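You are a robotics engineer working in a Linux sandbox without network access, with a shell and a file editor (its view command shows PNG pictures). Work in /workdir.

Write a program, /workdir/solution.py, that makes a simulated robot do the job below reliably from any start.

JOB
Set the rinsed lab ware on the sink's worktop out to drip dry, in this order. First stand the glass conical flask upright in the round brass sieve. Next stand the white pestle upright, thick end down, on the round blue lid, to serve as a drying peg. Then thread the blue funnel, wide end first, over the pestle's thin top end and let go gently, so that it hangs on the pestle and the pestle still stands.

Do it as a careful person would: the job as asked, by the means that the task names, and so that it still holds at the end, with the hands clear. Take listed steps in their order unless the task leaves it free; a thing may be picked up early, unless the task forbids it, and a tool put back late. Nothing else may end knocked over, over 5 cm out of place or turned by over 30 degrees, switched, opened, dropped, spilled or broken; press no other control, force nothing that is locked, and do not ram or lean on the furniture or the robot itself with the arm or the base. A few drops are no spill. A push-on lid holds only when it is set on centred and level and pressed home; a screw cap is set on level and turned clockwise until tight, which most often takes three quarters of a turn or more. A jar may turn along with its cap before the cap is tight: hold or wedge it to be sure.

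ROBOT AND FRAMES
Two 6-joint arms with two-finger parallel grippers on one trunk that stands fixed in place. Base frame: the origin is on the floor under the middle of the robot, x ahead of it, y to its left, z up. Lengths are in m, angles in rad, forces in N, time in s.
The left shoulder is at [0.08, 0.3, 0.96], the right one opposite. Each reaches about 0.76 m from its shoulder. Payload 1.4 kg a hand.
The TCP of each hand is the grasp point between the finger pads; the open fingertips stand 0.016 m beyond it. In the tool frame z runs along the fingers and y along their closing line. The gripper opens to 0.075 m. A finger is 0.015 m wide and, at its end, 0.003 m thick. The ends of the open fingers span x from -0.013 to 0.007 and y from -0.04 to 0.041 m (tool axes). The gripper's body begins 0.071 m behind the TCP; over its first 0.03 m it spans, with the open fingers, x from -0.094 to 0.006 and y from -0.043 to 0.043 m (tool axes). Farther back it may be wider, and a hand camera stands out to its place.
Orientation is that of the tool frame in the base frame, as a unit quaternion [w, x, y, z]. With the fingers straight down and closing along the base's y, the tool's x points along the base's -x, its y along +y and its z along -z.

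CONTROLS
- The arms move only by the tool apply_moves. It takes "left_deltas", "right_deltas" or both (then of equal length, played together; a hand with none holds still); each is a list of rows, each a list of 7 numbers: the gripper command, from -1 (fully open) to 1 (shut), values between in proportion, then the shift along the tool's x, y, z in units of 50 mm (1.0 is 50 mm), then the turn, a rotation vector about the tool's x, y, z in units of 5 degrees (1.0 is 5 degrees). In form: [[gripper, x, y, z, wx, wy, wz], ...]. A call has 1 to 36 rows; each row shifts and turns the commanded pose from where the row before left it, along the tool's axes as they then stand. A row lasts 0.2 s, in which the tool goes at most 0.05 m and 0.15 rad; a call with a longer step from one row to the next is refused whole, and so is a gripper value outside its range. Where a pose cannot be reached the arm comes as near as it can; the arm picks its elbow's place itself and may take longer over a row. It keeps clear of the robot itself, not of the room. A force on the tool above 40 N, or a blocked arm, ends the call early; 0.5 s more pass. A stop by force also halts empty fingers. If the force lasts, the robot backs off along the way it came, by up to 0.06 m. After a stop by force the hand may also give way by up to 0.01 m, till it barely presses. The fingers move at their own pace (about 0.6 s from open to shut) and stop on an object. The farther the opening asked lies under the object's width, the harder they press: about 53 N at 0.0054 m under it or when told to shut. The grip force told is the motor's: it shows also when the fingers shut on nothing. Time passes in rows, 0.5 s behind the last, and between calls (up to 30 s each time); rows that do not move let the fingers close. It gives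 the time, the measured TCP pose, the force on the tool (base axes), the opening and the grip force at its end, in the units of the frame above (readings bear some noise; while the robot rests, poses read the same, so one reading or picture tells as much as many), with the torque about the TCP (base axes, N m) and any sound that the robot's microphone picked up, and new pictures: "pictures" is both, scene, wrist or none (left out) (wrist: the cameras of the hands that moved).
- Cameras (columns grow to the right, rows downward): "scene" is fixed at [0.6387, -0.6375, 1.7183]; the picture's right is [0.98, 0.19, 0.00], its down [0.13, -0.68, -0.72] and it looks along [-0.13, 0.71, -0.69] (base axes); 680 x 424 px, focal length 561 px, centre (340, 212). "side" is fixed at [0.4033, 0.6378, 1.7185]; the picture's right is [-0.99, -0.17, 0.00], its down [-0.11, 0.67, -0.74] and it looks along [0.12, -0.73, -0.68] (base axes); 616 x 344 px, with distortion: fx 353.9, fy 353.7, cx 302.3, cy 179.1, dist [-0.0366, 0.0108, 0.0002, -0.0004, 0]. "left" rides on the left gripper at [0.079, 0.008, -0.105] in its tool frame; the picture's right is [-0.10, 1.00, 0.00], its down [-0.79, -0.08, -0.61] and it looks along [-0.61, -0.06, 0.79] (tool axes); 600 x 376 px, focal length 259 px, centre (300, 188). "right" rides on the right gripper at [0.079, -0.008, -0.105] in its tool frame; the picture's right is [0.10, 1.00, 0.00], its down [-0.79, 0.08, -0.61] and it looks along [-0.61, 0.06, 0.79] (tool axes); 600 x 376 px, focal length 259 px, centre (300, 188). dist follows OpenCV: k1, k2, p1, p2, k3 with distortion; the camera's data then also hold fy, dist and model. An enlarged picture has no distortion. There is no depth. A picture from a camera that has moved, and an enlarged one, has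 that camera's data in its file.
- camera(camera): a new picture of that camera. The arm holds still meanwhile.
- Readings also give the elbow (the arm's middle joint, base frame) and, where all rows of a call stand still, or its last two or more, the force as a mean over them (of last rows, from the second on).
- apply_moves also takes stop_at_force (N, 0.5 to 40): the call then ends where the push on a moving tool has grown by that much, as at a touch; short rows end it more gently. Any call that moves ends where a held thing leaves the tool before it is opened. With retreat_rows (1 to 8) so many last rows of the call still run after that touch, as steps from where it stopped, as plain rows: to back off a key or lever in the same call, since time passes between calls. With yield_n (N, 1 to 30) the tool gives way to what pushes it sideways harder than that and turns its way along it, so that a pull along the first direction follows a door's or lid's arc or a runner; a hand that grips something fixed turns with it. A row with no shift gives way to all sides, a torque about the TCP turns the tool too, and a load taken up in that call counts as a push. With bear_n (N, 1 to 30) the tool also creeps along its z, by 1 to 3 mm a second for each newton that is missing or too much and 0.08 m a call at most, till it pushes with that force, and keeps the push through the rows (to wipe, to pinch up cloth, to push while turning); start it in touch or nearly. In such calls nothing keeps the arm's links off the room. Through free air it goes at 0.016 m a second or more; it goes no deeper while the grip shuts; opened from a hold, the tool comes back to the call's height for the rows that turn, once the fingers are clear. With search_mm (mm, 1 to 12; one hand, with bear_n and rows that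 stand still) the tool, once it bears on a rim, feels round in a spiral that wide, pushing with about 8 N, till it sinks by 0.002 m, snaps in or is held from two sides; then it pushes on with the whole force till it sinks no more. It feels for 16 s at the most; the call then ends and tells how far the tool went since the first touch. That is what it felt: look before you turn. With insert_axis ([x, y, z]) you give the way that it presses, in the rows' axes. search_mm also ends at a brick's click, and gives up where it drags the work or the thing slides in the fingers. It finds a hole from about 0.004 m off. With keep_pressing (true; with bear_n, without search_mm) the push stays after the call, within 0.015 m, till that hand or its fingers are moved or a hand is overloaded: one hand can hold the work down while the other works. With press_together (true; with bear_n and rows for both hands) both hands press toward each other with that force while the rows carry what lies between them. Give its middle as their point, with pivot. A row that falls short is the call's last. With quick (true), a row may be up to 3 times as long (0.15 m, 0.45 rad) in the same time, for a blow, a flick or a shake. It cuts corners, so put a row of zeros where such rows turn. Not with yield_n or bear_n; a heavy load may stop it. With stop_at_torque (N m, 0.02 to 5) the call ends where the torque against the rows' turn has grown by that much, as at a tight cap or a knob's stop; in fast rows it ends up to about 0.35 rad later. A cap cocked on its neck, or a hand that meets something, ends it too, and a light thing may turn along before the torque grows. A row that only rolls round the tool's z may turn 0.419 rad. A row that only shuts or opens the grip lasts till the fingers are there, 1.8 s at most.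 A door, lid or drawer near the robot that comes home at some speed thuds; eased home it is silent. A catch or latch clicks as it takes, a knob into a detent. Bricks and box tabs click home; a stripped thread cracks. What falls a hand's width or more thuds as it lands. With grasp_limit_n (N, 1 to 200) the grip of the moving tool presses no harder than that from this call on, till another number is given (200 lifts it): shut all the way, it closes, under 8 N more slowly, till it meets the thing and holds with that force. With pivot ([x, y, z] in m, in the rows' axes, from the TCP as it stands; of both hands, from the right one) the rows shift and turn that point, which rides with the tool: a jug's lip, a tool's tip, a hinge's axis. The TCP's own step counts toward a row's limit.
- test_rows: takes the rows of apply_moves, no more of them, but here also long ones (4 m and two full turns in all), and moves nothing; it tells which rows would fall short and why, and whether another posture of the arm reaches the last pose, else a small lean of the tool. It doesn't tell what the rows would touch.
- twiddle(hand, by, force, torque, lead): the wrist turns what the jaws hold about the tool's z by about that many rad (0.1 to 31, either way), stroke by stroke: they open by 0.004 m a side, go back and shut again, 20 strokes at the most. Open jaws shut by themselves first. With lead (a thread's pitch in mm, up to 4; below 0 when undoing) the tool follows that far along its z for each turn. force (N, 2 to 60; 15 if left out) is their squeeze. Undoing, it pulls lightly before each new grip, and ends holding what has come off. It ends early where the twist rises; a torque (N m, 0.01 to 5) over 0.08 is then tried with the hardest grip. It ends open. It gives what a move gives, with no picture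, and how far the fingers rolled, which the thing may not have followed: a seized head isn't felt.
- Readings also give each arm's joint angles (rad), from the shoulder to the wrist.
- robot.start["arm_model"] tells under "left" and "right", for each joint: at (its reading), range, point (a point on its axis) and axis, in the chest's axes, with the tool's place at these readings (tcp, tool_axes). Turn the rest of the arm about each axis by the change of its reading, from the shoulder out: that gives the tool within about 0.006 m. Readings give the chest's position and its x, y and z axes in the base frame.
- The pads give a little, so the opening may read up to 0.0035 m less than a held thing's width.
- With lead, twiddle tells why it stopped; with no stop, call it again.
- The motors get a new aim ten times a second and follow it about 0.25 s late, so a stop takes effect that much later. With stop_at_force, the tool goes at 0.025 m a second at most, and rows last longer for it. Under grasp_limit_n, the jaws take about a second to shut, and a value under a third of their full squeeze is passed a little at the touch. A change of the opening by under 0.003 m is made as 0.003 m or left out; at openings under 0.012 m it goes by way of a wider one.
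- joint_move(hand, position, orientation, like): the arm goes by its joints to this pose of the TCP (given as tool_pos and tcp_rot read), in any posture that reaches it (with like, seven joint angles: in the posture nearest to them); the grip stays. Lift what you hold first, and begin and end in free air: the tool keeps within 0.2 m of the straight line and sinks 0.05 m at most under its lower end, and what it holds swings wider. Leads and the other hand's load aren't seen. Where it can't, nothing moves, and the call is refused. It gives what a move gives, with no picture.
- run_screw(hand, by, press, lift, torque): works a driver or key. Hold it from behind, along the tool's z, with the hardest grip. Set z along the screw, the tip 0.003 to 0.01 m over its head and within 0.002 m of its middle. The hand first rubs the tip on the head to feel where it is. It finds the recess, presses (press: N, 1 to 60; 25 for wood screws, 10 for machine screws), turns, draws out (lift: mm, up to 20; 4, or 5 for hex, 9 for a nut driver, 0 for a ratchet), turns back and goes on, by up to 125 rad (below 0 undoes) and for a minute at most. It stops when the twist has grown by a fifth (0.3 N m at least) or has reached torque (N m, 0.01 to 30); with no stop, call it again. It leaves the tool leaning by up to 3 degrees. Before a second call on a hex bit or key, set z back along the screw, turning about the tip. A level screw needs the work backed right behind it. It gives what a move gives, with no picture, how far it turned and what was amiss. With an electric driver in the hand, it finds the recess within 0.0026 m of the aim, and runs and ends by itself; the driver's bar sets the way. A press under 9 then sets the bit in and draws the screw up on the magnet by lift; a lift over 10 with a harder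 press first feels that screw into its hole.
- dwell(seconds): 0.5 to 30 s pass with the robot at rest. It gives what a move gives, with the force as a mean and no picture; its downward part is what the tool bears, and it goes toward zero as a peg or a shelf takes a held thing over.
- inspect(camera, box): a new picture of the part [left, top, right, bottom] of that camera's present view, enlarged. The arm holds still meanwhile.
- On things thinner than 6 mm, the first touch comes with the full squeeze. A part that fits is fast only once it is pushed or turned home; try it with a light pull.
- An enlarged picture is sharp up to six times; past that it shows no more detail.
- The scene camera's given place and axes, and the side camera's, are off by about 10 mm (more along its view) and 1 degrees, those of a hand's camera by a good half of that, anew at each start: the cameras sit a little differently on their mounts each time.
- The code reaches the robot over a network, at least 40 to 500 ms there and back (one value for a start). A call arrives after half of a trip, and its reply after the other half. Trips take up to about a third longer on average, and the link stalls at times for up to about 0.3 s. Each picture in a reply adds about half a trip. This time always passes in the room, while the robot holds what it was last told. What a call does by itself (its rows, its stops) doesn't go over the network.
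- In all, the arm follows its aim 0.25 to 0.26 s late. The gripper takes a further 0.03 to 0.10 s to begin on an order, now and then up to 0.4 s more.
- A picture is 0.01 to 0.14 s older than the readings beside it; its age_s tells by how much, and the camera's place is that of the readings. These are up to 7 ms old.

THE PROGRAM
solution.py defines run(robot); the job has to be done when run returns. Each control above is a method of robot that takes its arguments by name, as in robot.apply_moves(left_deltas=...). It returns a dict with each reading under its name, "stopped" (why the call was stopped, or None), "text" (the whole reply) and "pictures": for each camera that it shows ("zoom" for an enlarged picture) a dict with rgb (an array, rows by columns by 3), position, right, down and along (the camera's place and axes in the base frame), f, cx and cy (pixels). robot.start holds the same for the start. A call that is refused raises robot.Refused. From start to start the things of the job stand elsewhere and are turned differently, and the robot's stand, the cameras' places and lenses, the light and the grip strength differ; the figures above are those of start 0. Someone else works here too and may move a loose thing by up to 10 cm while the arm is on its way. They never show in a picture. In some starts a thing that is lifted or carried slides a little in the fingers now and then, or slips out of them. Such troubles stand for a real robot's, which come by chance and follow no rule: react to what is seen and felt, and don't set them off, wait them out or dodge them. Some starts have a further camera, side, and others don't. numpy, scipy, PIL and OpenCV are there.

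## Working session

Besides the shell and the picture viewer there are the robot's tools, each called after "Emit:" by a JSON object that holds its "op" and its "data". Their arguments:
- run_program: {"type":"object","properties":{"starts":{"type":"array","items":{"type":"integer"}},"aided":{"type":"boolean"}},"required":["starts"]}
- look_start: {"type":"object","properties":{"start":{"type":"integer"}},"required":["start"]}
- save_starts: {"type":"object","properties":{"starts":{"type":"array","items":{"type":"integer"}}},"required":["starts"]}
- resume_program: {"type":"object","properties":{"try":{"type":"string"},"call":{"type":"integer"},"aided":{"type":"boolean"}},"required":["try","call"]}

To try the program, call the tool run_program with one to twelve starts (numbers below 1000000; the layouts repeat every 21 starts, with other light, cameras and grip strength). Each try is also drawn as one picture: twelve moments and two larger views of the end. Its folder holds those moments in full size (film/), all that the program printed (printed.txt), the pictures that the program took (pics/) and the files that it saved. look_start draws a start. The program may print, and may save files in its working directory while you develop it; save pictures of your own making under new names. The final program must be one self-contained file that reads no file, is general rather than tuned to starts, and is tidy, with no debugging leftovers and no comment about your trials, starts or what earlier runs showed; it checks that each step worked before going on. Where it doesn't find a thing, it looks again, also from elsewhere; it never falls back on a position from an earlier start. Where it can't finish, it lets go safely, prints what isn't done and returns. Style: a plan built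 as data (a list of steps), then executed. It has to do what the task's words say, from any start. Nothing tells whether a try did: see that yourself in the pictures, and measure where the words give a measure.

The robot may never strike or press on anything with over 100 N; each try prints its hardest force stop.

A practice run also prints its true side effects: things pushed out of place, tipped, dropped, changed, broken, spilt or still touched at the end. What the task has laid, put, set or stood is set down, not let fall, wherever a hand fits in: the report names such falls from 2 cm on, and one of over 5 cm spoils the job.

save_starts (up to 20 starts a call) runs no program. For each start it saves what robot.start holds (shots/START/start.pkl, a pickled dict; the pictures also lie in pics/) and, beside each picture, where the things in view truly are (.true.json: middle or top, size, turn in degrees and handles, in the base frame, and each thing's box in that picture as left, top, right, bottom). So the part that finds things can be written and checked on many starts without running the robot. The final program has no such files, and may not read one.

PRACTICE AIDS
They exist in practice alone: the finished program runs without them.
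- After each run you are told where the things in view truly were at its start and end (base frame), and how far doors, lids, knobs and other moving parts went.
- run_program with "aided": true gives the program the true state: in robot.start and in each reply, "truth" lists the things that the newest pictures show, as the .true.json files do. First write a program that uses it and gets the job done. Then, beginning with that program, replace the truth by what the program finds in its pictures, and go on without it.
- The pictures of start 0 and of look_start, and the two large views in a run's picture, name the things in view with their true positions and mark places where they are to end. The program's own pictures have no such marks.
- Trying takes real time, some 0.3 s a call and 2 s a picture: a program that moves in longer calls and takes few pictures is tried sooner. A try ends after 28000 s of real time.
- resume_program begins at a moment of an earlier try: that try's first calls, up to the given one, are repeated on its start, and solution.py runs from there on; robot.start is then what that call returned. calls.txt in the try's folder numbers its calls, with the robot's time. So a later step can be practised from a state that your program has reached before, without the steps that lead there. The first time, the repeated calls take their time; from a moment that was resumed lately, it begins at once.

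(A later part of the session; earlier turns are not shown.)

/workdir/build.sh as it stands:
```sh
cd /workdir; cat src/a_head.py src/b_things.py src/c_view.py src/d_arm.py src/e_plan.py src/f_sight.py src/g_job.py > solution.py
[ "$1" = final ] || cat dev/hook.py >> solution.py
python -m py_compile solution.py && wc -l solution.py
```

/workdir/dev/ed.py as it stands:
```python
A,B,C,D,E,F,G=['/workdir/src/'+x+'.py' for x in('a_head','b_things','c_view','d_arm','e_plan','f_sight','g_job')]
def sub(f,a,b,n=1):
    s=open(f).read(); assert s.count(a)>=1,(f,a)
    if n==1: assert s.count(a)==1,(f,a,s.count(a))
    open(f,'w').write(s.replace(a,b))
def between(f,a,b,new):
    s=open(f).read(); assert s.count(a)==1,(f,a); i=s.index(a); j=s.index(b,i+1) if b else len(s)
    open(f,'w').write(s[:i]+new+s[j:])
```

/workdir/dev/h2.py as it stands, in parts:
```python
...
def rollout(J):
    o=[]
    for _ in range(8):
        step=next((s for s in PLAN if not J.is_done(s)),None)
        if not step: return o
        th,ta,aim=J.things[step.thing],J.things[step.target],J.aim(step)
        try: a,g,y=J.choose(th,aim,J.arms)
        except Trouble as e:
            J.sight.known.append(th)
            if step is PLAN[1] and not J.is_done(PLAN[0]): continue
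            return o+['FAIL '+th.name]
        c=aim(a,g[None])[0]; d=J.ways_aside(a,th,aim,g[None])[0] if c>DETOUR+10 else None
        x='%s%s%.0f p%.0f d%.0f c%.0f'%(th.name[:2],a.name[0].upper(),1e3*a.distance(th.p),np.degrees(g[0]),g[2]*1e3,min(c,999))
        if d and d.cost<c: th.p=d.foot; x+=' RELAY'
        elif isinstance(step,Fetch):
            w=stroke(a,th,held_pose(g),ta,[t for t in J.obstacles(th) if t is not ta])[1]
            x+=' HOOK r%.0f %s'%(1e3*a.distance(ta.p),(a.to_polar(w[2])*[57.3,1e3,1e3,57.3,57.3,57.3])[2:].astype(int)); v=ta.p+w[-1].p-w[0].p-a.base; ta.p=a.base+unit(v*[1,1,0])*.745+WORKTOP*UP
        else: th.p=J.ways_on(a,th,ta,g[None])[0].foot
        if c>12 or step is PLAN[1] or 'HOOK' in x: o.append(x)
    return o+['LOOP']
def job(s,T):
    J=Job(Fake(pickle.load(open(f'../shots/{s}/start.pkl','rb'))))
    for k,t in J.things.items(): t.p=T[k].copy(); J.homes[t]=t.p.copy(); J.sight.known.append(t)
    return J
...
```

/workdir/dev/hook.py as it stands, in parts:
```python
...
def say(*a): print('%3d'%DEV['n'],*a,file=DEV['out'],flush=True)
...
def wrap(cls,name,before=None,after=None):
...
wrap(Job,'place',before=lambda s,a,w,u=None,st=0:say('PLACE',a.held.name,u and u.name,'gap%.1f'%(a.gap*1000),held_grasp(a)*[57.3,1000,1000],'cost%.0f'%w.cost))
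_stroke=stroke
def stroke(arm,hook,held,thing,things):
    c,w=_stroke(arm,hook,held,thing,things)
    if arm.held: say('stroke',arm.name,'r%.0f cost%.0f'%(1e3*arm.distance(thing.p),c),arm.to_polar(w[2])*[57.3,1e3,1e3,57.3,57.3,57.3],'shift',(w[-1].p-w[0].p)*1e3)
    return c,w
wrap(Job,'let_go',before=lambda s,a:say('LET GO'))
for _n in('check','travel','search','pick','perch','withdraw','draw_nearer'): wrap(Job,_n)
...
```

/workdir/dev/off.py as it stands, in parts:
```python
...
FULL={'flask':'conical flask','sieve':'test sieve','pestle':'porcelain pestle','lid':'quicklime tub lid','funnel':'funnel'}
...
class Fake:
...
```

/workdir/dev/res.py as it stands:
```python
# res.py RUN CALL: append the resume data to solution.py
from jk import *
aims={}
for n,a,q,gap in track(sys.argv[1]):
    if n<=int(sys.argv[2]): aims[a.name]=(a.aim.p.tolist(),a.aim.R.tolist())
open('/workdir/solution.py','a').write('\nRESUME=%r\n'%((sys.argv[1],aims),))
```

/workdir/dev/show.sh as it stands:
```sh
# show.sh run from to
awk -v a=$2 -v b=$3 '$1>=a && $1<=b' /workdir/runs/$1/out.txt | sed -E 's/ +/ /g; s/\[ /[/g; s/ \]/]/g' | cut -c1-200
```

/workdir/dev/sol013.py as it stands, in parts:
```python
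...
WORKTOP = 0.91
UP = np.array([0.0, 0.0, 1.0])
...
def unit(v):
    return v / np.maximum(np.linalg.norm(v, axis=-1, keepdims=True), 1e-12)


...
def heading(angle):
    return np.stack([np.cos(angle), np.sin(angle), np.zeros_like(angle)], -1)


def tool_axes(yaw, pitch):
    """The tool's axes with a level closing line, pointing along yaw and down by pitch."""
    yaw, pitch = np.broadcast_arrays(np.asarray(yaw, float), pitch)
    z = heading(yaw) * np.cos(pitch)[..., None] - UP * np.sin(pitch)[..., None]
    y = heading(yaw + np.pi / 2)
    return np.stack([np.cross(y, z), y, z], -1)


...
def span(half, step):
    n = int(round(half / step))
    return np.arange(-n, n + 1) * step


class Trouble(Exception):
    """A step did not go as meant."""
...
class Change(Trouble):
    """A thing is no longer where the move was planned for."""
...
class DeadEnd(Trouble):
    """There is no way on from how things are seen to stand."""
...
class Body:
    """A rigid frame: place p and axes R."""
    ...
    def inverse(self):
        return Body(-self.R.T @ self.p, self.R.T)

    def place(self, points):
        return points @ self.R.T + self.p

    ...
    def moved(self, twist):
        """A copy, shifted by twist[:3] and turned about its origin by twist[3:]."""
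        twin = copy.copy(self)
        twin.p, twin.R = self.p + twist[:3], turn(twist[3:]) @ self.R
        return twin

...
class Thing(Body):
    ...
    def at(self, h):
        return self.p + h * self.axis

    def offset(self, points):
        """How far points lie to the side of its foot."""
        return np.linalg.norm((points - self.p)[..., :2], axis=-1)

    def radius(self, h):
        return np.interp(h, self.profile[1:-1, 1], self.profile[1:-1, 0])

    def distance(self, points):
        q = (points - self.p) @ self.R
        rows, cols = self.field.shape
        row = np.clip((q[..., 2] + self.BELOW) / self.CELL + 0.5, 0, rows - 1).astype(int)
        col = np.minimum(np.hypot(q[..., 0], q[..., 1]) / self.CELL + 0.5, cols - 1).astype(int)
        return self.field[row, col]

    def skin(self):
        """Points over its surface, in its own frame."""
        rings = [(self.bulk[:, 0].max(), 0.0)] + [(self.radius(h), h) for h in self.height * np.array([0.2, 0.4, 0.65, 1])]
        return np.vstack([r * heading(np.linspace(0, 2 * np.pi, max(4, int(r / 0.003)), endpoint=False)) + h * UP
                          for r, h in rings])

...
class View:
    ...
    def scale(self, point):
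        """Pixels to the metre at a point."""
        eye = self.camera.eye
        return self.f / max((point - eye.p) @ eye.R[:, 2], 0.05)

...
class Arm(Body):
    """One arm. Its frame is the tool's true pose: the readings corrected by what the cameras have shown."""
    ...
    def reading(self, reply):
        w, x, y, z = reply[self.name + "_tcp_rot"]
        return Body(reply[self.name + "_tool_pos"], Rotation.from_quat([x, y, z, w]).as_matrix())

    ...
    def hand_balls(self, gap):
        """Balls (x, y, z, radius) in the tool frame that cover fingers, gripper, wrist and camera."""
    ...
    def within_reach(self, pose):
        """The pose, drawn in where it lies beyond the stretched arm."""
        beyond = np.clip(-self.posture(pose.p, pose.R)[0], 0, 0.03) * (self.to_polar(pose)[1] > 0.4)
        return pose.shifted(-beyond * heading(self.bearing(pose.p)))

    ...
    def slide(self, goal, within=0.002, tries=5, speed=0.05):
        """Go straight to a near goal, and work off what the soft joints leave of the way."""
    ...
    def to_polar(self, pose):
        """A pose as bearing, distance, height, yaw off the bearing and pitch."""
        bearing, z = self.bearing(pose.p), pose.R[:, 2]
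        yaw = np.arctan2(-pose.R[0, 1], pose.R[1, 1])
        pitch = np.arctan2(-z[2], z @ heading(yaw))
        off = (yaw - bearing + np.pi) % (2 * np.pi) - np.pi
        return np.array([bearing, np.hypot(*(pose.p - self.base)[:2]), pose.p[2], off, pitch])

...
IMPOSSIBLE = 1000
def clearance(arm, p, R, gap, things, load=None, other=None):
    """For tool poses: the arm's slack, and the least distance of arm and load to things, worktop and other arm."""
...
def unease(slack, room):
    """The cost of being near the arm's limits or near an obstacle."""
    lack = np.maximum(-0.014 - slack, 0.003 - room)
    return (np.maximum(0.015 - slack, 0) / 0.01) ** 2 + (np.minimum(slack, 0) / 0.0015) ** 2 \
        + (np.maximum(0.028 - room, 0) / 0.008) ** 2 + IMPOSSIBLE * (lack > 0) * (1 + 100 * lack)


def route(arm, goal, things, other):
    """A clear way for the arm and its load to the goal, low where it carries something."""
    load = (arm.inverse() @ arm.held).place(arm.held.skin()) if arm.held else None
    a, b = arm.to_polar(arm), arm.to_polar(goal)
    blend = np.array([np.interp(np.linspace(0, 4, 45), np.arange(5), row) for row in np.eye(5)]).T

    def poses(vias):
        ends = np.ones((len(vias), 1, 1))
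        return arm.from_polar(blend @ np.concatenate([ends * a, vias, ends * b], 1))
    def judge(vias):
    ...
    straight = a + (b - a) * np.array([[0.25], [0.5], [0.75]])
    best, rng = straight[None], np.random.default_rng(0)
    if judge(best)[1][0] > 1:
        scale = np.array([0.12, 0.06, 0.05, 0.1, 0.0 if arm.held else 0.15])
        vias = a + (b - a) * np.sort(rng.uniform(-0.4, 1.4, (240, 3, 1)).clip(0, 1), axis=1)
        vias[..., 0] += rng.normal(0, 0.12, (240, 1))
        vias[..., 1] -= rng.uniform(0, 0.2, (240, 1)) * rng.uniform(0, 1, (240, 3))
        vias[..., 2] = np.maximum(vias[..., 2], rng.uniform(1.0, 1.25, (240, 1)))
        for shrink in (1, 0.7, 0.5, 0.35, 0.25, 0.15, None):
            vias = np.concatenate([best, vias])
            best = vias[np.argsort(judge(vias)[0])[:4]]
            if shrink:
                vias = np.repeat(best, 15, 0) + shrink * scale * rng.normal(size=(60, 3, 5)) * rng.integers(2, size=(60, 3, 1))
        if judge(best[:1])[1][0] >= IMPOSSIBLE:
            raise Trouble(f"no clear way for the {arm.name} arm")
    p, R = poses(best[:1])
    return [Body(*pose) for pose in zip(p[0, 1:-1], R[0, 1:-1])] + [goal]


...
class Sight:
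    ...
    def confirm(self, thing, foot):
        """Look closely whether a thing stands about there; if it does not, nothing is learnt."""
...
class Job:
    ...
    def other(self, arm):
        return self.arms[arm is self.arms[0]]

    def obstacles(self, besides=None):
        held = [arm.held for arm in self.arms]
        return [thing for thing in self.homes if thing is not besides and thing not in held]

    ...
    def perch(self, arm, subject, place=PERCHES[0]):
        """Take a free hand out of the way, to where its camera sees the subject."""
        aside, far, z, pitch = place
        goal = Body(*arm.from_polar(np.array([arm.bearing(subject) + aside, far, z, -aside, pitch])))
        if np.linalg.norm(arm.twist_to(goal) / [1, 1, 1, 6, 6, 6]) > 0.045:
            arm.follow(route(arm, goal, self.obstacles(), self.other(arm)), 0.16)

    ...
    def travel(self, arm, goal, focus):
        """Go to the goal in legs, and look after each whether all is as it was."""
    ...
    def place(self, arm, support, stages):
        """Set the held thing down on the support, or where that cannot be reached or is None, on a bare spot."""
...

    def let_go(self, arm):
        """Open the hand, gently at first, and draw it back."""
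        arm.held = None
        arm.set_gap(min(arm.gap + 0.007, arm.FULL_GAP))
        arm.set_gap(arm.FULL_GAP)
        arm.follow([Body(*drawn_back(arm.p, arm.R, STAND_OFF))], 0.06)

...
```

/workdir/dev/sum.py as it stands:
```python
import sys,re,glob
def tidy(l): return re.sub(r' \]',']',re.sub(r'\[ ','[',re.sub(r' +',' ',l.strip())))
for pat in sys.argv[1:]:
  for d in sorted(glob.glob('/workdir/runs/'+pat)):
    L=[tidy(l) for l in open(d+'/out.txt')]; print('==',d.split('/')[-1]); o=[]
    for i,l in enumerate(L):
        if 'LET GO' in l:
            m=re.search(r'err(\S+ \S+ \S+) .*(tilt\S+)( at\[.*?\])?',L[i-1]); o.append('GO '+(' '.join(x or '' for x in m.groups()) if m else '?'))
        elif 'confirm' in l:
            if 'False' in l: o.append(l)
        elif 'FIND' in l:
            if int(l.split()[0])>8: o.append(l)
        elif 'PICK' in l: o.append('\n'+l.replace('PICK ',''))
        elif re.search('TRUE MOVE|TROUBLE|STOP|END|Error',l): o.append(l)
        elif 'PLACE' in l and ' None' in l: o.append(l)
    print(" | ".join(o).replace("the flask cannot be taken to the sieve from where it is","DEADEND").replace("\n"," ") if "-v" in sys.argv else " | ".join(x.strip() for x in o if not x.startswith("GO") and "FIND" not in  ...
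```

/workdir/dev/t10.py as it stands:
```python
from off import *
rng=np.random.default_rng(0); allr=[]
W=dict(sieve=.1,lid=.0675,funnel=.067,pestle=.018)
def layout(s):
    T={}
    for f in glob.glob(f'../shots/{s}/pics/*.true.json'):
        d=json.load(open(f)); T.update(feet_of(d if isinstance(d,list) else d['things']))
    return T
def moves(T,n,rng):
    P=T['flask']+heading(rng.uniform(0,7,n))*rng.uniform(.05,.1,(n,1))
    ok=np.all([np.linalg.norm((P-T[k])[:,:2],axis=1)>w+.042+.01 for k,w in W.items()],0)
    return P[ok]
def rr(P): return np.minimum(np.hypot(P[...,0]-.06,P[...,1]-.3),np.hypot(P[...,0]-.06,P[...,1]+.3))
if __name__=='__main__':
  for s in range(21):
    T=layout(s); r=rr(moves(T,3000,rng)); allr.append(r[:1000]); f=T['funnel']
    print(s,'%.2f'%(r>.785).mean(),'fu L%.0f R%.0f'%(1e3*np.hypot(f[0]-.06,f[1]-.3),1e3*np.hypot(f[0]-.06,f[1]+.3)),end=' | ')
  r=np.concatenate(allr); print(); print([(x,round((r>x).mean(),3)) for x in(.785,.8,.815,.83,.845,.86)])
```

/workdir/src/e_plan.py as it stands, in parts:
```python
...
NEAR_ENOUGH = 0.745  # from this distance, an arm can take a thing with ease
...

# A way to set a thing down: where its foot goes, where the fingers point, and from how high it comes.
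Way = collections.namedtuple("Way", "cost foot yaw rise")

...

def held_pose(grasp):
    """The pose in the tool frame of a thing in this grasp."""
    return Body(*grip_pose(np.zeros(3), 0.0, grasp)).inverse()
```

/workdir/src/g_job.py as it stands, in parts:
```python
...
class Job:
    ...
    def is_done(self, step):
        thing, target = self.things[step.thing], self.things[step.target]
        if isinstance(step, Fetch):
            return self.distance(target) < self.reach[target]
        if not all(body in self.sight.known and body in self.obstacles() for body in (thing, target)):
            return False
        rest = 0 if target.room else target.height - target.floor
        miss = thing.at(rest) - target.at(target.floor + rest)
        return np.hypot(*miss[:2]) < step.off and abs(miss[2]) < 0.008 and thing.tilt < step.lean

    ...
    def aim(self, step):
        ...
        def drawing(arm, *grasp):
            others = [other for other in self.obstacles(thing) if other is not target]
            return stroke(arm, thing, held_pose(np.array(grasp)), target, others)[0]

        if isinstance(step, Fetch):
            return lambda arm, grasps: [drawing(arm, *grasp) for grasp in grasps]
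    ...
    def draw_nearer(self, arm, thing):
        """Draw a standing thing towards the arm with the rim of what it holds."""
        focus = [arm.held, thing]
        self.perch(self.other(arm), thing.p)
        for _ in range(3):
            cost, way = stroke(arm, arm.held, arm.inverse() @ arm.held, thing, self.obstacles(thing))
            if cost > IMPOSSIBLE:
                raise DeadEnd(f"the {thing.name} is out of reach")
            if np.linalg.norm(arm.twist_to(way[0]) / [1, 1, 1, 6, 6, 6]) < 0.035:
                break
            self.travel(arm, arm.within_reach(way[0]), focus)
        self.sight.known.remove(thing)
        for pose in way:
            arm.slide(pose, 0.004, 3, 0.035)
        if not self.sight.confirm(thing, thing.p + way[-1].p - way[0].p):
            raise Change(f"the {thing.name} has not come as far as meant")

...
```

```bash
cd /workdir/dev; cat > e1.py <<'EOF'
from ed import *
between(E,'\n\n\ndef stroke(','def held_pose','''

def strokes(arm, hook, held, thing, things, choices):
    """Costs and tool poses of drawing a thing nearer with the rim of a hook, which has the pose held in the hand.

    The hand turns so that the rim stands out beyond the fingers. It comes down beside the thing, and pushes it
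    sideways and ever more towards the arm as the rim gets behind it. The rim has to touch it low, lest it tip.
    """
    side, pitch, roll, yaw, spare, first, end = np.clip(choices, *STROKE_LIMITS).T
    side, bearing = np.sign(side), arm.bearing(thing.p)
    R = tool_axes(bearing + side * yaw, pitch, -side * roll)
    hand, load = arm.hand_balls(0.015), held.place(hook.skin())
    high = spare - np.minimum((R[:, 2] @ hand[:, :3].T - hand[:, 3]).min(1), (R[:, 2] @ load.T).min(1) + 0.005)
    behind = np.minimum(first[:, None] + 0.15 * np.arange(6), 1.0)
    push, drift = (heading(bearing + side[:, None] * (np.pi / 2 + behind - lag)) for lag in (0, 0.12))
    drift = np.cumsum(drift, 1) - drift[:, :1]
    drift *= ((end - arm.distance(thing.p)) / (drift[:, -1] @ heading(bearing)))[:, None, None]
    rim = held.place(hook.width * heading(span(np.pi, 0.15)) + 0.006 * UP) @ np.swapaxes(R, -1, -2)
    touch = rim[:, None] + thing.radius(high[:, None] + rim[..., 2])[:, None, :, None] * push[:, :, None]
    touch = np.take_along_axis(touch, (touch @ push[..., None]).argmax(2)[..., None], 2)[:, :, 0]
    R, at_thing = R[:, None], thing.p - touch * [1, 1, 0] + high[:, None, None] * UP
    off = -side[:, None, None] * heading(bearing + np.pi / 2) * [[0.03], [0.018]] + [0.08 * UP, 0 * UP]
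    p = at_thing + drift
    p = np.concatenate([p[:, :1] + off, p, p[:, -1:] + off[:, ::-1]], 1)
    slack, room = clearance(arm, p, R, 0.015, things, load)
    snag = clearance(arm, at_thing, R, 0.015, [thing], load[hook.skin()[:, 2] > 0.04])[1]
    passing = [other.offset(thing.p + drift) - other.width - thing.width for other in things]
    cost = unease(slack[:, 2:-2].min(1), np.hstack([room, snag + 0.002, *passing]).min(1)) + 2 * roll ** 2 \\
        + ((1 - first) / 0.2) ** 2 + ((end - NEAR_ENOUGH) / 0.012) ** 2 \\
        + (np.maximum(high + touch[..., 2].max(1) - 0.05, 0) / 0.014) ** 2
    return cost, p, R


def best_stroke(*setting):
    """The best choice for strokes in this setting."""
    tries = np.random.default_rng(0).uniform(*STROKE_LIMITS, (300, 7))
    return improve(lambda choices: strokes(*setting, choices)[0], tries, np.ptp(STROKE_LIMITS, axis=0) / 5)[None]


''')
sub(E,'''
# A way to set''','''
# A stroke's side, the hand's pitch, roll and yaw, its height to spare, the first push's angle, the distance to end at.
STROKE_LIMITS = np.array([(-1, -0.5, 0.0, -0.3, 0.008, 0.4, NEAR_ENOUGH), (1, 0.1, 1.4, 0.6, 0.07, 1.0, 0.77)])

# A way to set''')
sub(E,'''def route(arm''','''def improve(judge, tries, scale):
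    """The cheapest of the tries, bettered by a random search in steps of about scale."""
    rng, best = np.random.default_rng(0), tries[:0]
    for shrink in (1, 0.7, 0.5, 0.35, 0.25, 0.15, 0):
        tries = np.concatenate([best, tries])
        best = tries[np.argsort(judge(tries))[:4]]
        tries = np.repeat(best, 15, 0)
        tries += shrink * scale * rng.normal(size=tries.shape) * rng.integers(2, size=tries.shape)
    return best[0]


def route(arm''')
between(E,'        for shrink in (1, 0.7, 0.5, 0.35, 0.25, 0.15, None):','    return [Body(*pose) for pose in zip(p[0, 1:-1]','''        best = improve(lambda tries: judge(tries)[0], np.concatenate([best, vias]), scale)[None]
        if judge(best)[1][0] >= IMPOSSIBLE:
            raise Trouble(f"no clear way for the {arm.name} arm")
    p, R = poses(best)
''')
sub(G,'''            others = [other for other in self.obstacles(thing) if other is not target]
            return stroke(arm, thing, held_pose(np.array(grasp)), target, others)[0]
''','''            others = [other for other in self.obstacles(thing) if other is not target]
            setting = arm, thing, held_pose(np.array(grasp)), target, others
            return strokes(*setting, best_stroke(*setting))[0][0]
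''')
between(G,'        focus = [arm.held, thing]\n        self.perch(self.other(arm), thing.p)','    def let_go','''        def setting():
            return arm, arm.held, arm.inverse() @ arm.held, thing, self.obstacles(thing)

        def way():
            cost, p, R = strokes(*setting(), choice)
            if cost[0] > IMPOSSIBLE:
                raise DeadEnd(f"the {thing.name} is out of reach")
            return [arm.within_reach(Body(place, R[0, 0])) for place in p[0]]

        choice = best_stroke(*setting())
        self.perch(self.other(arm), thing.p)
        self.travel(arm, way()[0], [arm.held, thing])
        poses = way()
        self.sight.known.remove(thing)
        thing.p = thing.p + (poses[-1].p - poses[0].p) * [1, 1, 0]
        for pose in poses:
            arm.slide(pose, 0.004, 3, 0.035)
        if not self.sight.confirm(thing, thing.p):
            raise Change(f"the {thing.name} has not come as far as meant")

''')
sub(G,'return self.distance(target) < self.reach[target]','return self.distance(target) < self.reach[target] or target.p[2] > WORKTOP + 0.005')
between('/workdir/dev/hook.py','_stroke=stroke','wrap(Job,\'let_go\'','''_strokes=strokes
def strokes(arm,hook,held,thing,things,ch):
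    c,p,R=_strokes(arm,hook,held,thing,things,ch)
    if arm.held and len(ch)==1: say('stroke',arm.name,'r%.0f cost%.0f'%(1e3*arm.distance(thing.p),c[0]),np.clip(ch[0],*STROKE_LIMITS)*[1,57,57,57,1e3,57,1e3],'z%.0f'%(1e3*p[0,2,2]),'shift',(p[0,-1]-p[0,0])*1e3)
    return c,p,R
''')
sub('/workdir/dev/h2.py',"w=stroke(a,th,held_pose(g),ta,[t for t in J.obstacles(th) if t is not ta])[1]","S=(a,th,held_pose(g),ta,[t for t in J.obstacles(th) if t is not ta]); ch=best_stroke(*S); _,p,R=strokes(*S,ch); w=[Body(q,R[0,0]) for q in p[0]]")
sub('/workdir/dev/h2.py',"(a.to_polar(w[2])*[57.3,1e3,1e3,57.3,57.3,57.3])[2:].astype(int)); v=ta.p+w[-1].p-w[0].p-a.base; ta.p=a.base+unit(v*[1,1,0])*.745+WORKTOP*UP","(np.clip(ch[0],*STROKE_LIMITS)*[1,57,57,57,1e3,57,1e3]).astype(int)); ta.p=ta.p+w[-1].p-w[0].p; x+=' ->%.0f'%(1e3*J.distance(ta))")
EOF
python e1.py
cat > h3.py <<'EOF'
from h2 import *
T=layout(12); J=job(12,T); fl,fu=J.things['flask'],J.things['funnel']; fl.p=np.array([.884,-.198,.91]); a=J.arms[1]
rng=np.random.default_rng(0)
for g in ([41.2,99.6,-2.3],[50,111,-2],[50,100,-2],[33,100,-2],[26,100,-2],[20,100,-2],[8,100,-2]):
  for k in range(2):
    h=held_pose(np.array(g)/[57.3,1e3,1e3]).moved(k*rng.normal(size=6)*[.001,.001,.001,.02,.02,.02]); t0=time.time()
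    S=(a,fu,h,fl,[t for t in J.obstacles(fu) if t is not fl]); ch=best_stroke(*S); c,p,R=strokes(*S,ch)
    print(g,c,(np.clip(ch[0],*STROKE_LIMITS)*[1,57,57,57,1e3,57,1e3]).round(1),'%.2fs'%(time.time()-t0))
EOF
python h3.py
```

```text
[41.2, 99.6, -2.3] [19.702] [ -0.7  -4.7  69.1  31.5  49.9  47.2 760.1] 0.10s
[41.2, 99.6, -2.3] [23.585] [ -0.6   0.3  72.3  33.4  39.4  40.7 754.1] 0.08s
[50, 111, -2] [8.784] [ -0.2 -12.4  46.9  26.5  17.2  52.3 760.5] 0.08s
[50, 111, -2] [9.731] [ -1.  -10.1  49.5  27.6  21.6  44.  760.8] 0.08s
[50, 100, -2] [17.259] [ -0.8  -4.5  64.1  26.2  54.8  54.8 757.6] 0.09s
[50, 100, -2] [17.295] [ -0.8  -3.6  66.8  23.5  62.7  56.4 750. ] 0.08s
[33, 100, -2] [46.673] [ -0.5 -24.6  38.4  19.2  56.5  45.1 769.5] 0.07s
[33, 100, -2] [42.354] [ -1.  -23.5  42.4  21.9  62.8  51.3 768. ] 0.08s
[26, 100, -2] [1123.863] [  0.7   2.4  75.5  29.9  45.7  32.1 746.2] 0.09s
[26, 100, -2] [1124.248] [  0.7   4.7  79.3  28.9  45.   32.3 746.5] 0.08s
[20, 100, -2] [1126.816] [  1.    1.9  78.2  30.7  54.2  30.7 748.1] 0.08s
[20, 100, -2] [1125.661] [  0.7   3.7  79.8  29.6  45.4  27.7 745. ] 0.08s
[8, 100, -2] [84.877] [  1.   -0.3  79.8  33.4  70.   22.8 745. ] 0.07s
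[8, 100, -2] [74.972] [  0.7  -0.9  79.5  34.   70.   23.7 745.7] 0.08s
```

```bash
cd /workdir/dev; sed -i 's/uniform(\*STROKE_LIMITS, (300, 7))/uniform(*STROKE_LIMITS, (600, 7))/' ../src/e_plan.py; (timeout 500 python h2.py 'range(0,11)' 2 > /tmp/h2a.txt 2>&1 &  timeout 500 python h2.py 'range(11,21)' 2 > /tmp/h2b.txt 2>&1; wait); cat /tmp/h2a.txt /tmp/h2b.txt | sed -E 's/ +/ /g' | cut -c1-170; cd ..; sh build.sh; cd dev; python res.py 011_start12 68
```

```text
0 fuL718 p14 d2 c11 HOOK r799 [ 0 -23 3 -3 24 29 748] ->779 | flL779 p-12 d14 c6 5s
0 fuR629 p33 d-2 c3 HOOK r794 [ 0 -22 14 14 14 57 748] ->731 | flL731 p4 d3 c1 4s
1 fuL642 p33 d2 c11 HOOK r838 [ 0 -12 76 34 41 57 751] ->755 | flL755 p-4 d9 c3 5s
1 fuL642 p33 d2 c19 HOOK r857 [ 0 -9 79 23 53 48 745] ->707 | flL770 p-4 d9 c3 5s
2 fuL389 p33 d-2 c2 HOOK r790 [ 0 -20 0 1 16 54 749] ->740 | flL751 p4 d9 c1 5s
2 fuL389 p50 d-2 c3 HOOK r821 [ 0 -16 43 24 17 54 745] ->730 | flL748 p4 d9 c1 5s
3 fuR508 p50 d-2 c12 HOOK r861 [ 0 -10 78 16 41 53 745] ->663 | flL663 p20 d-2 c0 4s
3 fuL718 p14 d2 c17 HOOK r806 [ 0 -24 16 7 27 22 745] ->788 | fuL718 p14 d2 c6 HOOK r788 [ 0 -24 5 -1 26 42 745] ->762 | flL762 p-4 d9 c3 8s
4 fuR487 p33 d-2 c2 HOOK r789 [ 0 -19 6 8 17 52 745] ->747 | flR747 p-12 d-2 c28 6s
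4 fuR487 p41 d-2 c2 HOOK r796 [ 0 -17 28 22 17 57 745] ->747 | flR747 p-12 d-2 c28 6s
5 fuL674 p26 d2 c5 HOOK r795 [ 0 -20 2 -5 27 48 745] ->755 | flL755 p0 d3 c3 4s
5 fuL674 p26 d2 c12 HOOK r816 [ 0 -20 14 4 27 33 753] ->777 | flL782 p-4 d14 c2 7s
6 fuR409 p41 d-2 c2 HOOK r797 [ 0 -14 0 0 17 49 748] ->752 | flR752 p-4 d-2 c6 5s
6 fuR409 p41 d-2 c4 HOOK r804 [ 0 -16 8 5 15 48 756] ->765 | flR765 p-4 d9 c5 5s
9 fuR458 p41 d-2 c4 HOOK r807 [ -1 -14 0 0 16 47 750] ->760 | flR760 p-4 d3 c999 RELAY | flL707 p8 d-2 c1 14s
9 fuR458 p50 d-2 c9 HOOK r833 [ 0 -22 23 2 8 56 748] ->752 | flR752 p-4 d-2 c999 RELAY | flL707 p8 d-2 c1 17s
10 fuL534 p41 d-2 c3 HOOK r791 [ 0 -12 5 7 30 52 746] ->749 | flL749 p4 d3 c1 5s
10 fuL534 p50 d-2 c9 HOOK r855 [ -1 -3 79 23 38 57 745] ->751 | flL751 p0 d3 c3 5s
11 fuR588 p41 d-2 c5 HOOK r805 [ 1 -14 11 6 22 48 752] ->720 | flL720 p4 d-2 c2 3s
11 fuR588 p41 d-2 c4 HOOK r799 [ 0 -15 8 5 24 50 749] ->726 | flL726 p4 d-2 c2 3s
12 fuR425 p33 d-2 c26 HOOK r844 [ 0 -1 79 30 66 47 759] ->775 | flR775 p-12 d9 c26 10s
12 fuR425 p50 d-2 c44 HOOK r860 [ 0 -13 51 16 70 55 764] ->769 | flR769 p-4 d9 c999 RELAY | flL708 p4 d-2 c2 25s
13 fuL388 p50 d-2 c4 HOOK r813 [ 0 -14 38 20 18 55 750] ->753 | flL753 p0 d3 c3 4s
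13 fuL388 p41 d-2 c4 HOOK r812 [ 0 -19 0 -1 11 53 751] ->754 | flL754 p0 d9 c1 5s
16 fuR434 p33 d-2 c2 HOOK r790 [ 0 -19 0 1 15 55 751] ->752 | flR752 p0 d3 c3 4s
16 fuR434 p33 d-2 c2 HOOK r789 [ -1 -19 0 0 16 57 750] ->751 | flR751 p0 d3 c3 4s
17 fuR402 p41 d-2 c3 HOOK r807 [ 0 -19 43 31 17 57 749] ->751 | flR751 p-8 d3 c9 5s
17 fuR402 p50 d-2 c2 HOOK r802 [ 0 -12 19 14 15 54 746] ->749 | flR749 p-4 d3 c8 5s
18 fuL652 p26 d-2 c4 HOOK r787 [ 0 -17 2 3 18 39 746] ->766 | flL766 p-4 d9 c3 4s
18 fuL652 p26 d-2 c4 HOOK r790 [ 0 -20 0 -5 15 48 745] ->754 | flL754 p-4 d9 c3 4s
19 fuR615 p33 d-2 c3 HOOK r794 [ 0 -18 0 2 16 49 754] ->723 | flL723 p4 d-2 c2 2s
19 fuR615 p33 d-2 c11 HOOK r846 [ 0 -15 79 33 29 57 746] ->726 | flL726 p4 d3 c1 2s
20 fuL447 p41 d-2 c5 HOOK r825 [ 0 -18 63 31 16 57 745] ->748 | flL748 p4 d3 c1 5s
20 fuL447 p41 d-2 c5 HOOK r823 [ 0 -16 63 33 17 54 748] ->752 | flL752 p0 d3 c3 5s
1400 solution.py
```

Emit:
{"op": "resume_program", "data": {"try": "011_start12", "call": 68, "aided": true}}

```text
start 12: the program ran to its end; ended at 566 s after 458 calls; force stops 0; side effects: none; picture: runs/015_start12/film.png
truly, at the start (base frame, m): conical flask middle [0.828, -0.218, 0.982], turned 117.0 degrees; test sieve middle [0.76, 0.094, 0.935], turned 89.0 degrees; porcelain pestle middle [0.599, -0.257, 0.97], turned -158.0 degrees; quicklime tub lid middle [0.541, -0.05, 0.916], turned -33.0 degrees; funnel middle [0.467, -0.197, 0.972], turned 135.0 degrees
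truly, at the end (base frame, m): conical flask middle [0.746, 0.099, 0.992], turned 144.0 degrees; test sieve middle [0.76, 0.094, 0.935], turned 89.0 degrees; porcelain pestle middle [0.541, -0.049, 0.974], turned -145.0 degrees; quicklime tub lid middle [0.541, -0.05, 0.916], turned -33.0 degrees; funnel middle [0.532, -0.045, 1.025], turned 152.0 degrees
truly, parts that move: lime remover bottle trigger turns from 0 (shut) to 20 (open) degrees: -0 at the start, -0 to -0 on the way, -0 at the end
the right arm stopped: stopped in row 1 (right hand): the held thing left the tool; the commanded pose is now the measured one
```

```bash
cd /workdir; python dev/sum.py -v '015*'; sh dev/show.sh 015_start12 54 135 | cut -c1-190
```

```text
== 015_start12
 28 funnel right r0.430 pitch50 [112. -2.] yaw0 | 77 TRUE MOVE flask [-8. -13. 0.] tilt 0 to [872. -209. 982.] hands [737, 107] | 78 TRUE MOVE flask [-11. -15. 0.] tilt 0 to [861. -224. 982.] hands [737, 104] | 79 TRUE MOVE flask [-12. -14. 0.] tilt 0 to [849. -238. 982.] hands [736, 106] | 80 TRUE MOVE flask [-11. -13. 0.] tilt 0 to [838. -251. 982.] hands [734, 106] | 81 TRUE MOVE flask [-12. -16. 0.] tilt 0 to [826. -267. 982.] hands [732, 107] | 90 PLACE funnel None gap14.5 [42.4 123.4 7.2] cost25 | GO [-1.4 -0.3 0.4] tilt0.7/1  |  131 flask right r0.774 pitch-8 [132. 8.7] yaw10 | 162 STOP stopped in row 1 (right hand): the held thing left the tool; the commanded pose is now the measured one None | 162 TROUBLE the right arm stopped: stopped in row 1 (right hand): the held thing left the tool; the commanded pose is now the measured one | GO ? | 165 FIND ['flask'] 0.13 |  173 flask right r0.770 pitch-4 [132. 8.7] yaw10 | 201 PLACE flask None gap36.1 [-4. 131.3 7.5] cost33 | GO [1.1 -0.3 -1.] tilt0.5/1  |  244 flask left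 r0.708 pitch4 [122. -2.] yaw-10 | GO [0.1 0.1 -0.7] tilt0.3/1  at[-14.1 5.4 -0.2] |  318 pestle right r0.547 pitch26 [98. -2.] yaw10 | GO [0. 0.1 -2.6] tilt0.2/0  at[0.1 0.9 -1.6] |  386 funnel right r0.432 pitch20 [100. -2.] yaw0 | GO [1. 0.2 0.3] tilt0.4/0  at[2.2 0.6 2.3] | 458 END sim 564 real 1303 cpu 98 pics 270
 54 sc:fu18,pe30 le:fu7,li8,pe18 ri:si29,fu15,li27,fl10,pe17 funnel err[-0.6 0.2 1.] sd[1.2 0.6 0.4] tilt1.2/1 arm[4. -5. -2.][0.8 0.8 -2.2]
 54 stroke right r833 cost11 [-1. -15.1 28.3 17.2 8. 47.9 760.2] z1043 shift [-58.1 -76. 0.]
 54 stroke right r833 cost11 [-0.9 -12.3 34.4 19.1 24.4 48.9 763.] z1051 shift [-55.9 -72.9 0.]
 57 sc:si28,fu15,li33,fl31,pe38 ri:fu-6,fl2,pe-2 arm[11. 3. -18.][0.4 1.6 -1.7]
 60 sc:si29,fu22,li34,fl30,pe24 ri:fu9,fl5 arm[-2. -14. -19.][4. 3.3 -0.2]
 63 sc:si28,fu25,li34,fl30,pe0 ri:fu12 arm[1. -12. -19.][4.2 3.1 0.1]
 68 sc:fu25,fl25,pe-2 si:si4,fu16,fl45 le:fu22,fl20 ri:fu12 funnel err[1.1 1.1 -0.3] sd[0.7 0.5 0.5] tilt63.9/64 at[10.1 87.8 182.7] arm[2. -3. -9.][5.1 2.4 0.6]
 68 stroke right r833 cost10 [-0.9 -12.3 34.4 19.1 24.4 48.9 763.] z1054 shift [-55.2 -74.4 0.]
 71 slide miss [0.6 0.7 -3.1 0.3 0.1 -0.3] lead [-6.2 14.9 4.3 -0.7 -1.3 1.9]
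 73 slide miss [-1.1 2.1 -0.9 -0.3 0.6 0.1] lead [-4. 15.2 -5.3 -0.7 -0.5 2.2]
 76 slide miss [-0.1 1.4 1.1 0.1 0.4 0.2] lead [-5.2 11.9 15.8 -0.4 -2.4 1.5]
 77 TRUE MOVE flask [-8. -13. 0.] tilt 0 to [872. -209. 982.] hands [737, 107]
 77 slide miss [-0.1 -0.7 -0.2 -0.3 0.2 -0.] lead [-5.2 11.2 15.6 -0.6 -2.2 1.5]
 78 TRUE MOVE flask [-11. -15. 0.] tilt 0 to [861. -224. 982.] hands [737, 104]
 78 slide miss [-0.3 -0.5 -1.5 0.1 0. 0.1] lead [-5.5 10.8 14. -0.5 -2.2 1.6]
 79 TRUE MOVE flask [-12. -14. 0.] tilt 0 to [849. -238. 982.] hands [736, 106]
 79 slide miss [0.5 -0.5 -0.4 -0. 0.3 0.1] lead [-5. 10.3 13.6 -0.5 -1.9 1.7]
 80 TRUE MOVE flask [-11. -13. 0.] tilt 0 to [838. -251. 982.] hands [734, 106]
 80 slide miss [-0.1 -0.2 -1.1 -0.1 0. -0.2] lead [-5.1 10.1 12.5 -0.6 -1.9 1.5]
 81 TRUE MOVE flask [-12. -16. 0.] tilt 0 to [826. -267. 982.] hands [732, 107]
 81 slide miss [0.6 1. -0.6 -0.2 0. -0.1] lead [-4.5 11. 11.8 -0.7 -1.9 1.4]
 82 slide miss [1.3 3.5 0.5 0. -0.2 0.3] lead [-3.2 14.5 12.3 -0.7 -2. 1.6]
 85 slide miss [-0.8 0.1 2.4 0. -0.4 -0.4] lead [-8.3 17.1 15.6 -0.6 -2.5 2.]
 89 sc:fu22,fl18 si:fu4,fl41 ri:fl9 le:fu12,fl27,pe12 flask err[-0.5 -1.5 0.6] sd[1.9 2.3 0.8] tilt0.0/0 arm[4. 3. -3.][0.8 2.4 -1.4]
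 89 confirm flask True [847.1 -269.2 909.9] true [826. -267. 982.]
 90 PLACE funnel None gap14.5 [42.4 123.4 7.2] cost25
 94 sc:si28,fu23,li35,fl27,pe17 ri:fu11 arm[3. -4. -11.][5.6 2.8 0.5]
 97 si:si32,fu18,li14,fl42,pe27 ri:fu10,fl9,pe-6 arm[-1. -2. -12.][4.1 3.4 -0.1]
100 sc:si29,fu13,li33,fl40,pe17 ri:si17,fu9,fl0,pe7 arm[1. 3. 4.][2.3 1.8 -2.2]
105 sc:fu16,pe31 si:fu8,pe22 le:fu26,li10,pe19 ri:si28,fu11,li24,fl0,pe21 funnel err[-2.7 0.2 0.3] sd[1.2 0.7 0.5] tilt5.0/5 arm[2. -3. -1.][1.1 0.7 -2.6]
107 slide miss [0.3 0.1 -0.8 0.1 0.1 0.1] lead [-1.6 6.6 -0.7 -1. -1.5 2.1]
110 sc:fu16,pe31 le:fu26,li7,pe17 ri:si27,fu12,li23,fl12,pe13 funnel err[-1.6 0.6 1.2] sd[1.2 0.7 0.5] tilt0.1/0 arm[4. -4. -2.][0.9 0.8 -2.5]
111 slide miss [0.2 -0.6 0.2 0. 0.1 -0.3] lead [-1.4 5.9 -0.5 -0.8 -1.3 1.6]
115 sc:fu15,li8,pe30 si:fu10,pe23 le:fu26,li8,pe17 ri:si27,fu12,li28,fl8,pe18 funnel err[-1.2 -0.5 1.] sd[1.1 0.6 0.4] tilt0.1/0 arm[5. -4. -3.][0.9 0.9 -2.4]
120 slide miss [-0.8 0.5 -1.8 -0.2 0.6 0.1] lead [-6.5 5.3 -11.9 -1.4 1.6 1.8]
124 sc:fu16,li9,pe29 si:fu10,pe23 le:fu27,li9,pe18 ri:si25,fu13,li29,fl8,pe19 funnel err[-1.4 -0.3 0.4] sd[1.1 0.6 0.4] tilt0.7/1 arm[5. -3. -3.][0.9 0.7 -2.4]
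124 LET GO
131 sc:fu21,li10,pe36 si:fu5,pe23 le:fu30,li9,pe17 ri:si21,fu16,li21,fl15,pe18 funnel err[-1.6 -0.2 1.] sd[1.1 0.6 0.4] tilt0.2/0 arm[3. -2. -3.][0.8 0.7 -2.6]
131 PICK flask right r0.774 pitch-8 [132. 8.7] yaw10
135 sc:si28,fu20,li34,fl35,pe27 ri:si20,fl13,pe15 arm[5. -2. -5.][0.6 0.7 -2.3]
```

View /workdir/runs/015_start12/film.png

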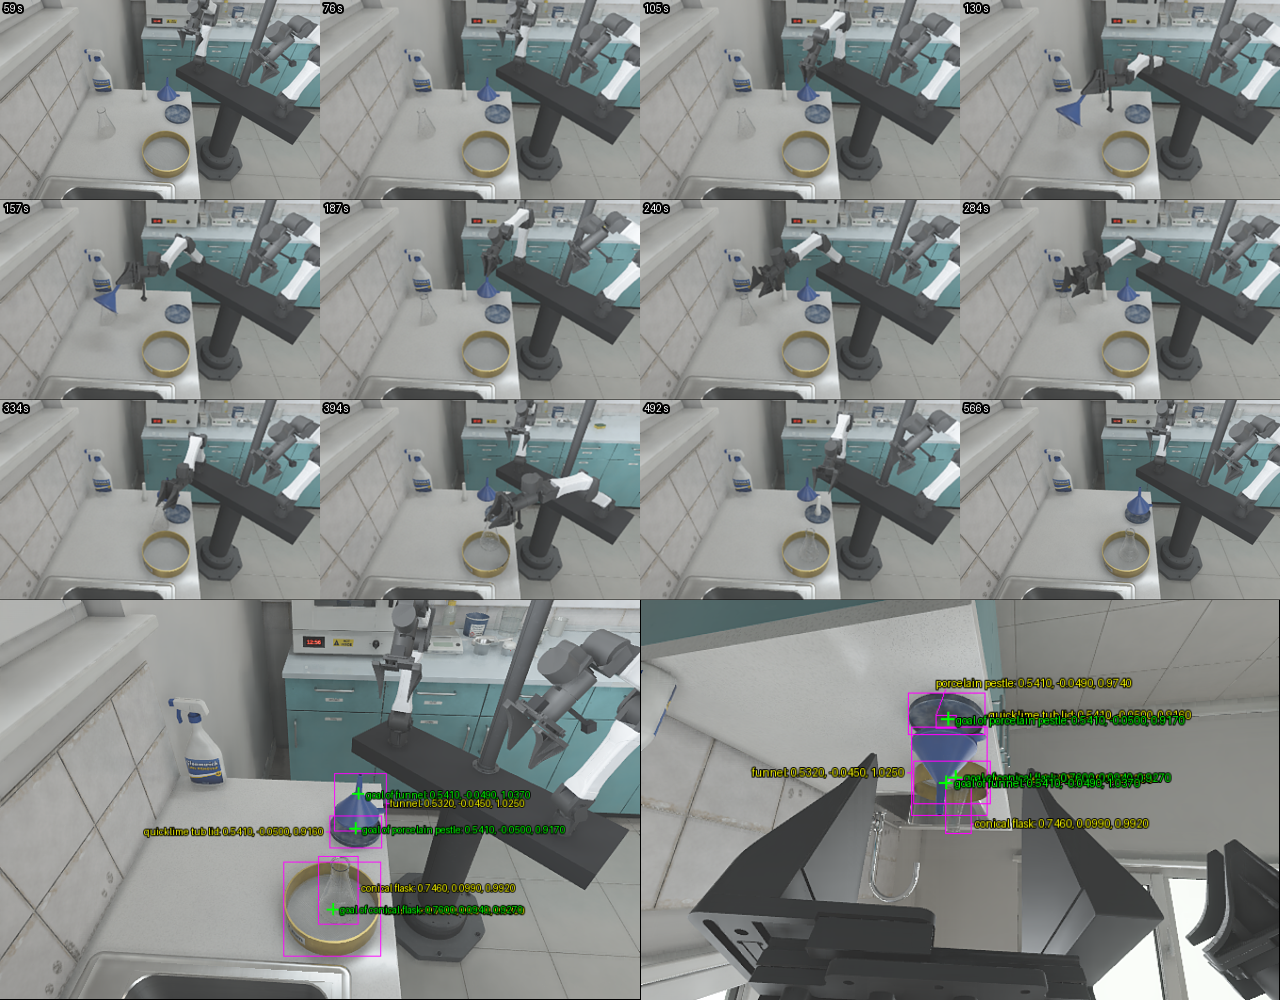

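```bash
cd /workdir/dev; cat > t11.py <<'EOF'
# t11.py RUN side thing a b : thing's true middle in the read tool frame, per call
from off import *
run,side,th,a,b=sys.argv[1:6]
L=pickle.load(open('../runs/%s/log.pkl'%run,'rb')); arm=Arm(Fake(L['start']),side); pose=arm.read; last=None
np.set_printoptions(precision=1)
for n,(name,k,r) in enumerate(L['calls'],1):
    if side+'_tool_pos' in r: pose=arm.reading(r)
    if not int(a)<=n<=int(b): continue
    t=[t for t in r.get('truth',[]) if t['name']==FULL[th]]
    o='%s %s tilt %s'%(pose.inverse().place(np.array(t[0]['centre']))*1e3,np.array(t[0]['centre'])*1e3,t[0].get('tilt')) if t and 'centre' in t[0] else ''
    if name=='apply_moves': print(n,'rows',len(k.get(side+'_deltas',[])),'t%.1f'%r['clock'],'gap%.1f F%.0f'%(1e3*r[side+'_finger_gap'],r[side+'_grasp_force']),arm.to_polar(pose)*[57.3,1e3,1e3,57.3,57.3,57.3],o)
    elif o!=last and o: print(n,'     ',o)
    last=o or last
EOF
python t11.py 015_start12 right funnel 49 69; python t11.py 015_start12 right flask 150 166;  sh show.sh 015_start12 140 200 | grep -v "slide miss" | cut -c1-190
```

```text
49 rows 1 t104.9 gap15.6 F56 [  13.2  428.9 1020.9    0.9   49.5    3.8] [37.7  3.8 31.1] [ 468. -198.  973.] tilt 0
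50 rows 7 t107.0 gap15.6 F56 [  12.5  428.7 1053.9    0.8   48.7    5. ] [38.5  6.4 31.9] [ 469. -199. 1005.] tilt 1
51 rows 3 t108.3 gap15.6 F56 [  13.   429.3 1052.1    0.8   48.6    4.4] [37.3  4.2 31.6] [ 470. -198. 1004.] tilt 1
52       [38.7  4.3 31.7] [ 469. -198. 1003.] tilt 1
55 rows 19 t115.3 gap14.5 F56 [  17.8  526.6 1098.1  -17.8    5.9   27.1] [55.9 -1.8 37.1] [ 593. -115. 1044.] tilt 40
56       [56.7 -2.2 38.2] [ 594. -115. 1043.] tilt 40
58 rows 11 t119.4 gap14.5 F56 [  19.3  637.8 1152.6  -22.    -4.5   32.1] [57.3 -2.  37.1] [ 704.  -62. 1106.] tilt 51
61 rows 8 t122.9 gap14.5 F56 [  16.7  707.4 1164.8  -23.5  -13.5   33.6] [59.6  0.1 36.2] [ 788.  -70. 1125.] tilt 60
64 rows 6 t125.9 gap14.5 F56 [  13.3  742.6 1157.1  -25.2  -16.6   34.6] [59.5 -2.3 31.7] [ 833. -107. 1118.] tilt 64
65       [58.7 -1.8 32. ] [ 833. -107. 1119.] tilt 64
67       [57.9 -1.2 32.3] [ 833. -107. 1120.] tilt 64
69 rows 5 t129.7 gap14.5 F56 [  13.3  745.2 1150.6  -23.7  -18.1   34.4] [60.4 -1.2 33.6] [ 838. -105. 1113.] tilt 65
150       [43.  14.  86.4] [ 826. -267.  982.] tilt 0
152 rows 4 t240.0 gap74.5 F0 [   2.5  694.1 1051.2   -0.2   10.7    2.4] [54.5 -2.4 84.3] [ 826. -267.  982.] tilt 0
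153 rows 6 t241.9 gap74.5 F0 [   2.5  725.8 1059.3   -0.1    1.9    2.1] [75.8 -2.6 43.6] [ 826. -267.  982.] tilt 0
154 rows 3 t243.2 gap74.5 F0 [   2.5  728.8 1050.1    0.1    2.1    2. ] [66.6 -3.  40.4] [ 826. -267.  982.] tilt 0
157 rows 6 t246.1 gap74.5 F0 [   2.5  759.8 1049.3    0.2   -5.4    1.7] [67.6 -3.2  0.6] [ 826. -267.  982.] tilt 0
160 rows 1 t248.8 gap36.8 F56 [   2.5  760.5 1050.     0.1   -5.6    1.8] [67.2 -4.3 -0.2] [ 826. -268.  983.] tilt 1
161 rows 9 t251.4 gap38.2 F0 [   1.4  756.9 1084.6   -0.5   -5.7    2.4] [77.8 -1.6 -2.3] [ 822. -280. 1007.] tilt 1
162 rows 3 t252.2 gap0.0 F44 [   1.4  756.4 1096.4   -0.6   -7.1    2.5] [114.4  -2.8  -7.2] [ 823. -279.  982.] tilt 0
163 rows 1 t253.3 gap6.0 F0 [   1.4  756.  1095.4   -0.5   -6.5    2.5] [113.5  -2.5  -5.6] [ 823. -279.  982.] tilt 0
164 rows 1 t254.7 gap74.5 F0 [   1.4  757.4 1081.5   -0.5   -5.2    2.5] [99.6 -2.3 -3.1] [ 823. -279.  982.] tilt 0
165 rows 9 t257.3 gap74.5 F0 [   1.4  695.9 1072.1   -0.5   11.1    2.5] [75.5  0.  83.5] [ 823. -279.  982.] tilt 0
141 sc:si29,fu20,li35,fl32,pe22 ri:fl15 arm[7. -4. -7.][0.6 0.7 -2.2]
146 sc:fl36 si:fl12 le:fl25 ri:fl13 flask err[-0.9 -2.8 0.3] sd[1.7 2.1 0.7] tilt0.0/0 arm[7. -4. -6.][0.5 0.7 -2.]
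146 again flask right r0.774 pitch-4 [132. 8.7] yaw0
151 sc:fl35 si:fl12 le:fl25 ri:fl19 flask err[-1. -2.6 0.3] sd[1.7 2.1 0.8] tilt0.0/0 arm[7. -5. -7.][0.5 0.8 -2.]
156 sc:fl36 ri:fl19 flask err[-0.9 -2.4 0.3] sd[1.8 2.2 0.8] tilt0.0/0 arm[7. -6. -7.][0.5 1.1 -2.]
159 sc:fl32 ri:fl16 flask err[-0.8 -2.4 0.3] sd[1.9 2.3 0.8] tilt0.0/0 arm[7. -6. -9.][0.4 1.2 -2.1]
162 STOP stopped in row 1 (right hand): the held thing left the tool; the commanded pose is now the measured one None
162 TROUBLE the right arm stopped: stopped in row 1 (right hand): the held thing left the tool; the commanded pose is now the measured one
162 LET GO
165 FIND ['flask'] 0.13
173 sc:fl36 si:fl11 ri:fl12 le:fl19 flask err[-1.2 -3.9 0.3] sd[2.2 2.4 0.9] tilt0.0/0 arm[9. 3. -2.][0.9 2.9 -0.8]
173 confirm flask True [829.5 -284.7 910.] true [823. -279. 982.]
173 PICK flask right r0.770 pitch-4 [132. 8.7] yaw10
178 sc:fl35 si:fl13 le:fl25 ri:fl21 flask err[-1.3 -3.8 0.3] sd[2.2 2.5 0.9] tilt0.0/0 arm[6. -5. -8.][0.2 1.2 -1.8]
178 again flask right r0.770 pitch-4 [132. 8.7] yaw10
186 sc:fl35 ri:fl18 flask err[-1.2 -3.6 0.3] sd[2.3 2.6 0.9] tilt0.0/0 arm[5. -8. -7.][-0.2 1.3 -1.8]
189 sc:fl31 ri:fl13 flask err[-1.1 -3.6 0.3] sd[2.4 2.6 0.9] tilt0.0/0 arm[8. -7. -8.][-0.1 1.5 -2.]
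195 sc:fl32 ri:fl15 flask err[-1.1 -3.7 0.3] sd[2.4 2.7 1.] tilt0.0/0 arm[9. -6. -8.][-0.1 1.7 -1.9]
```

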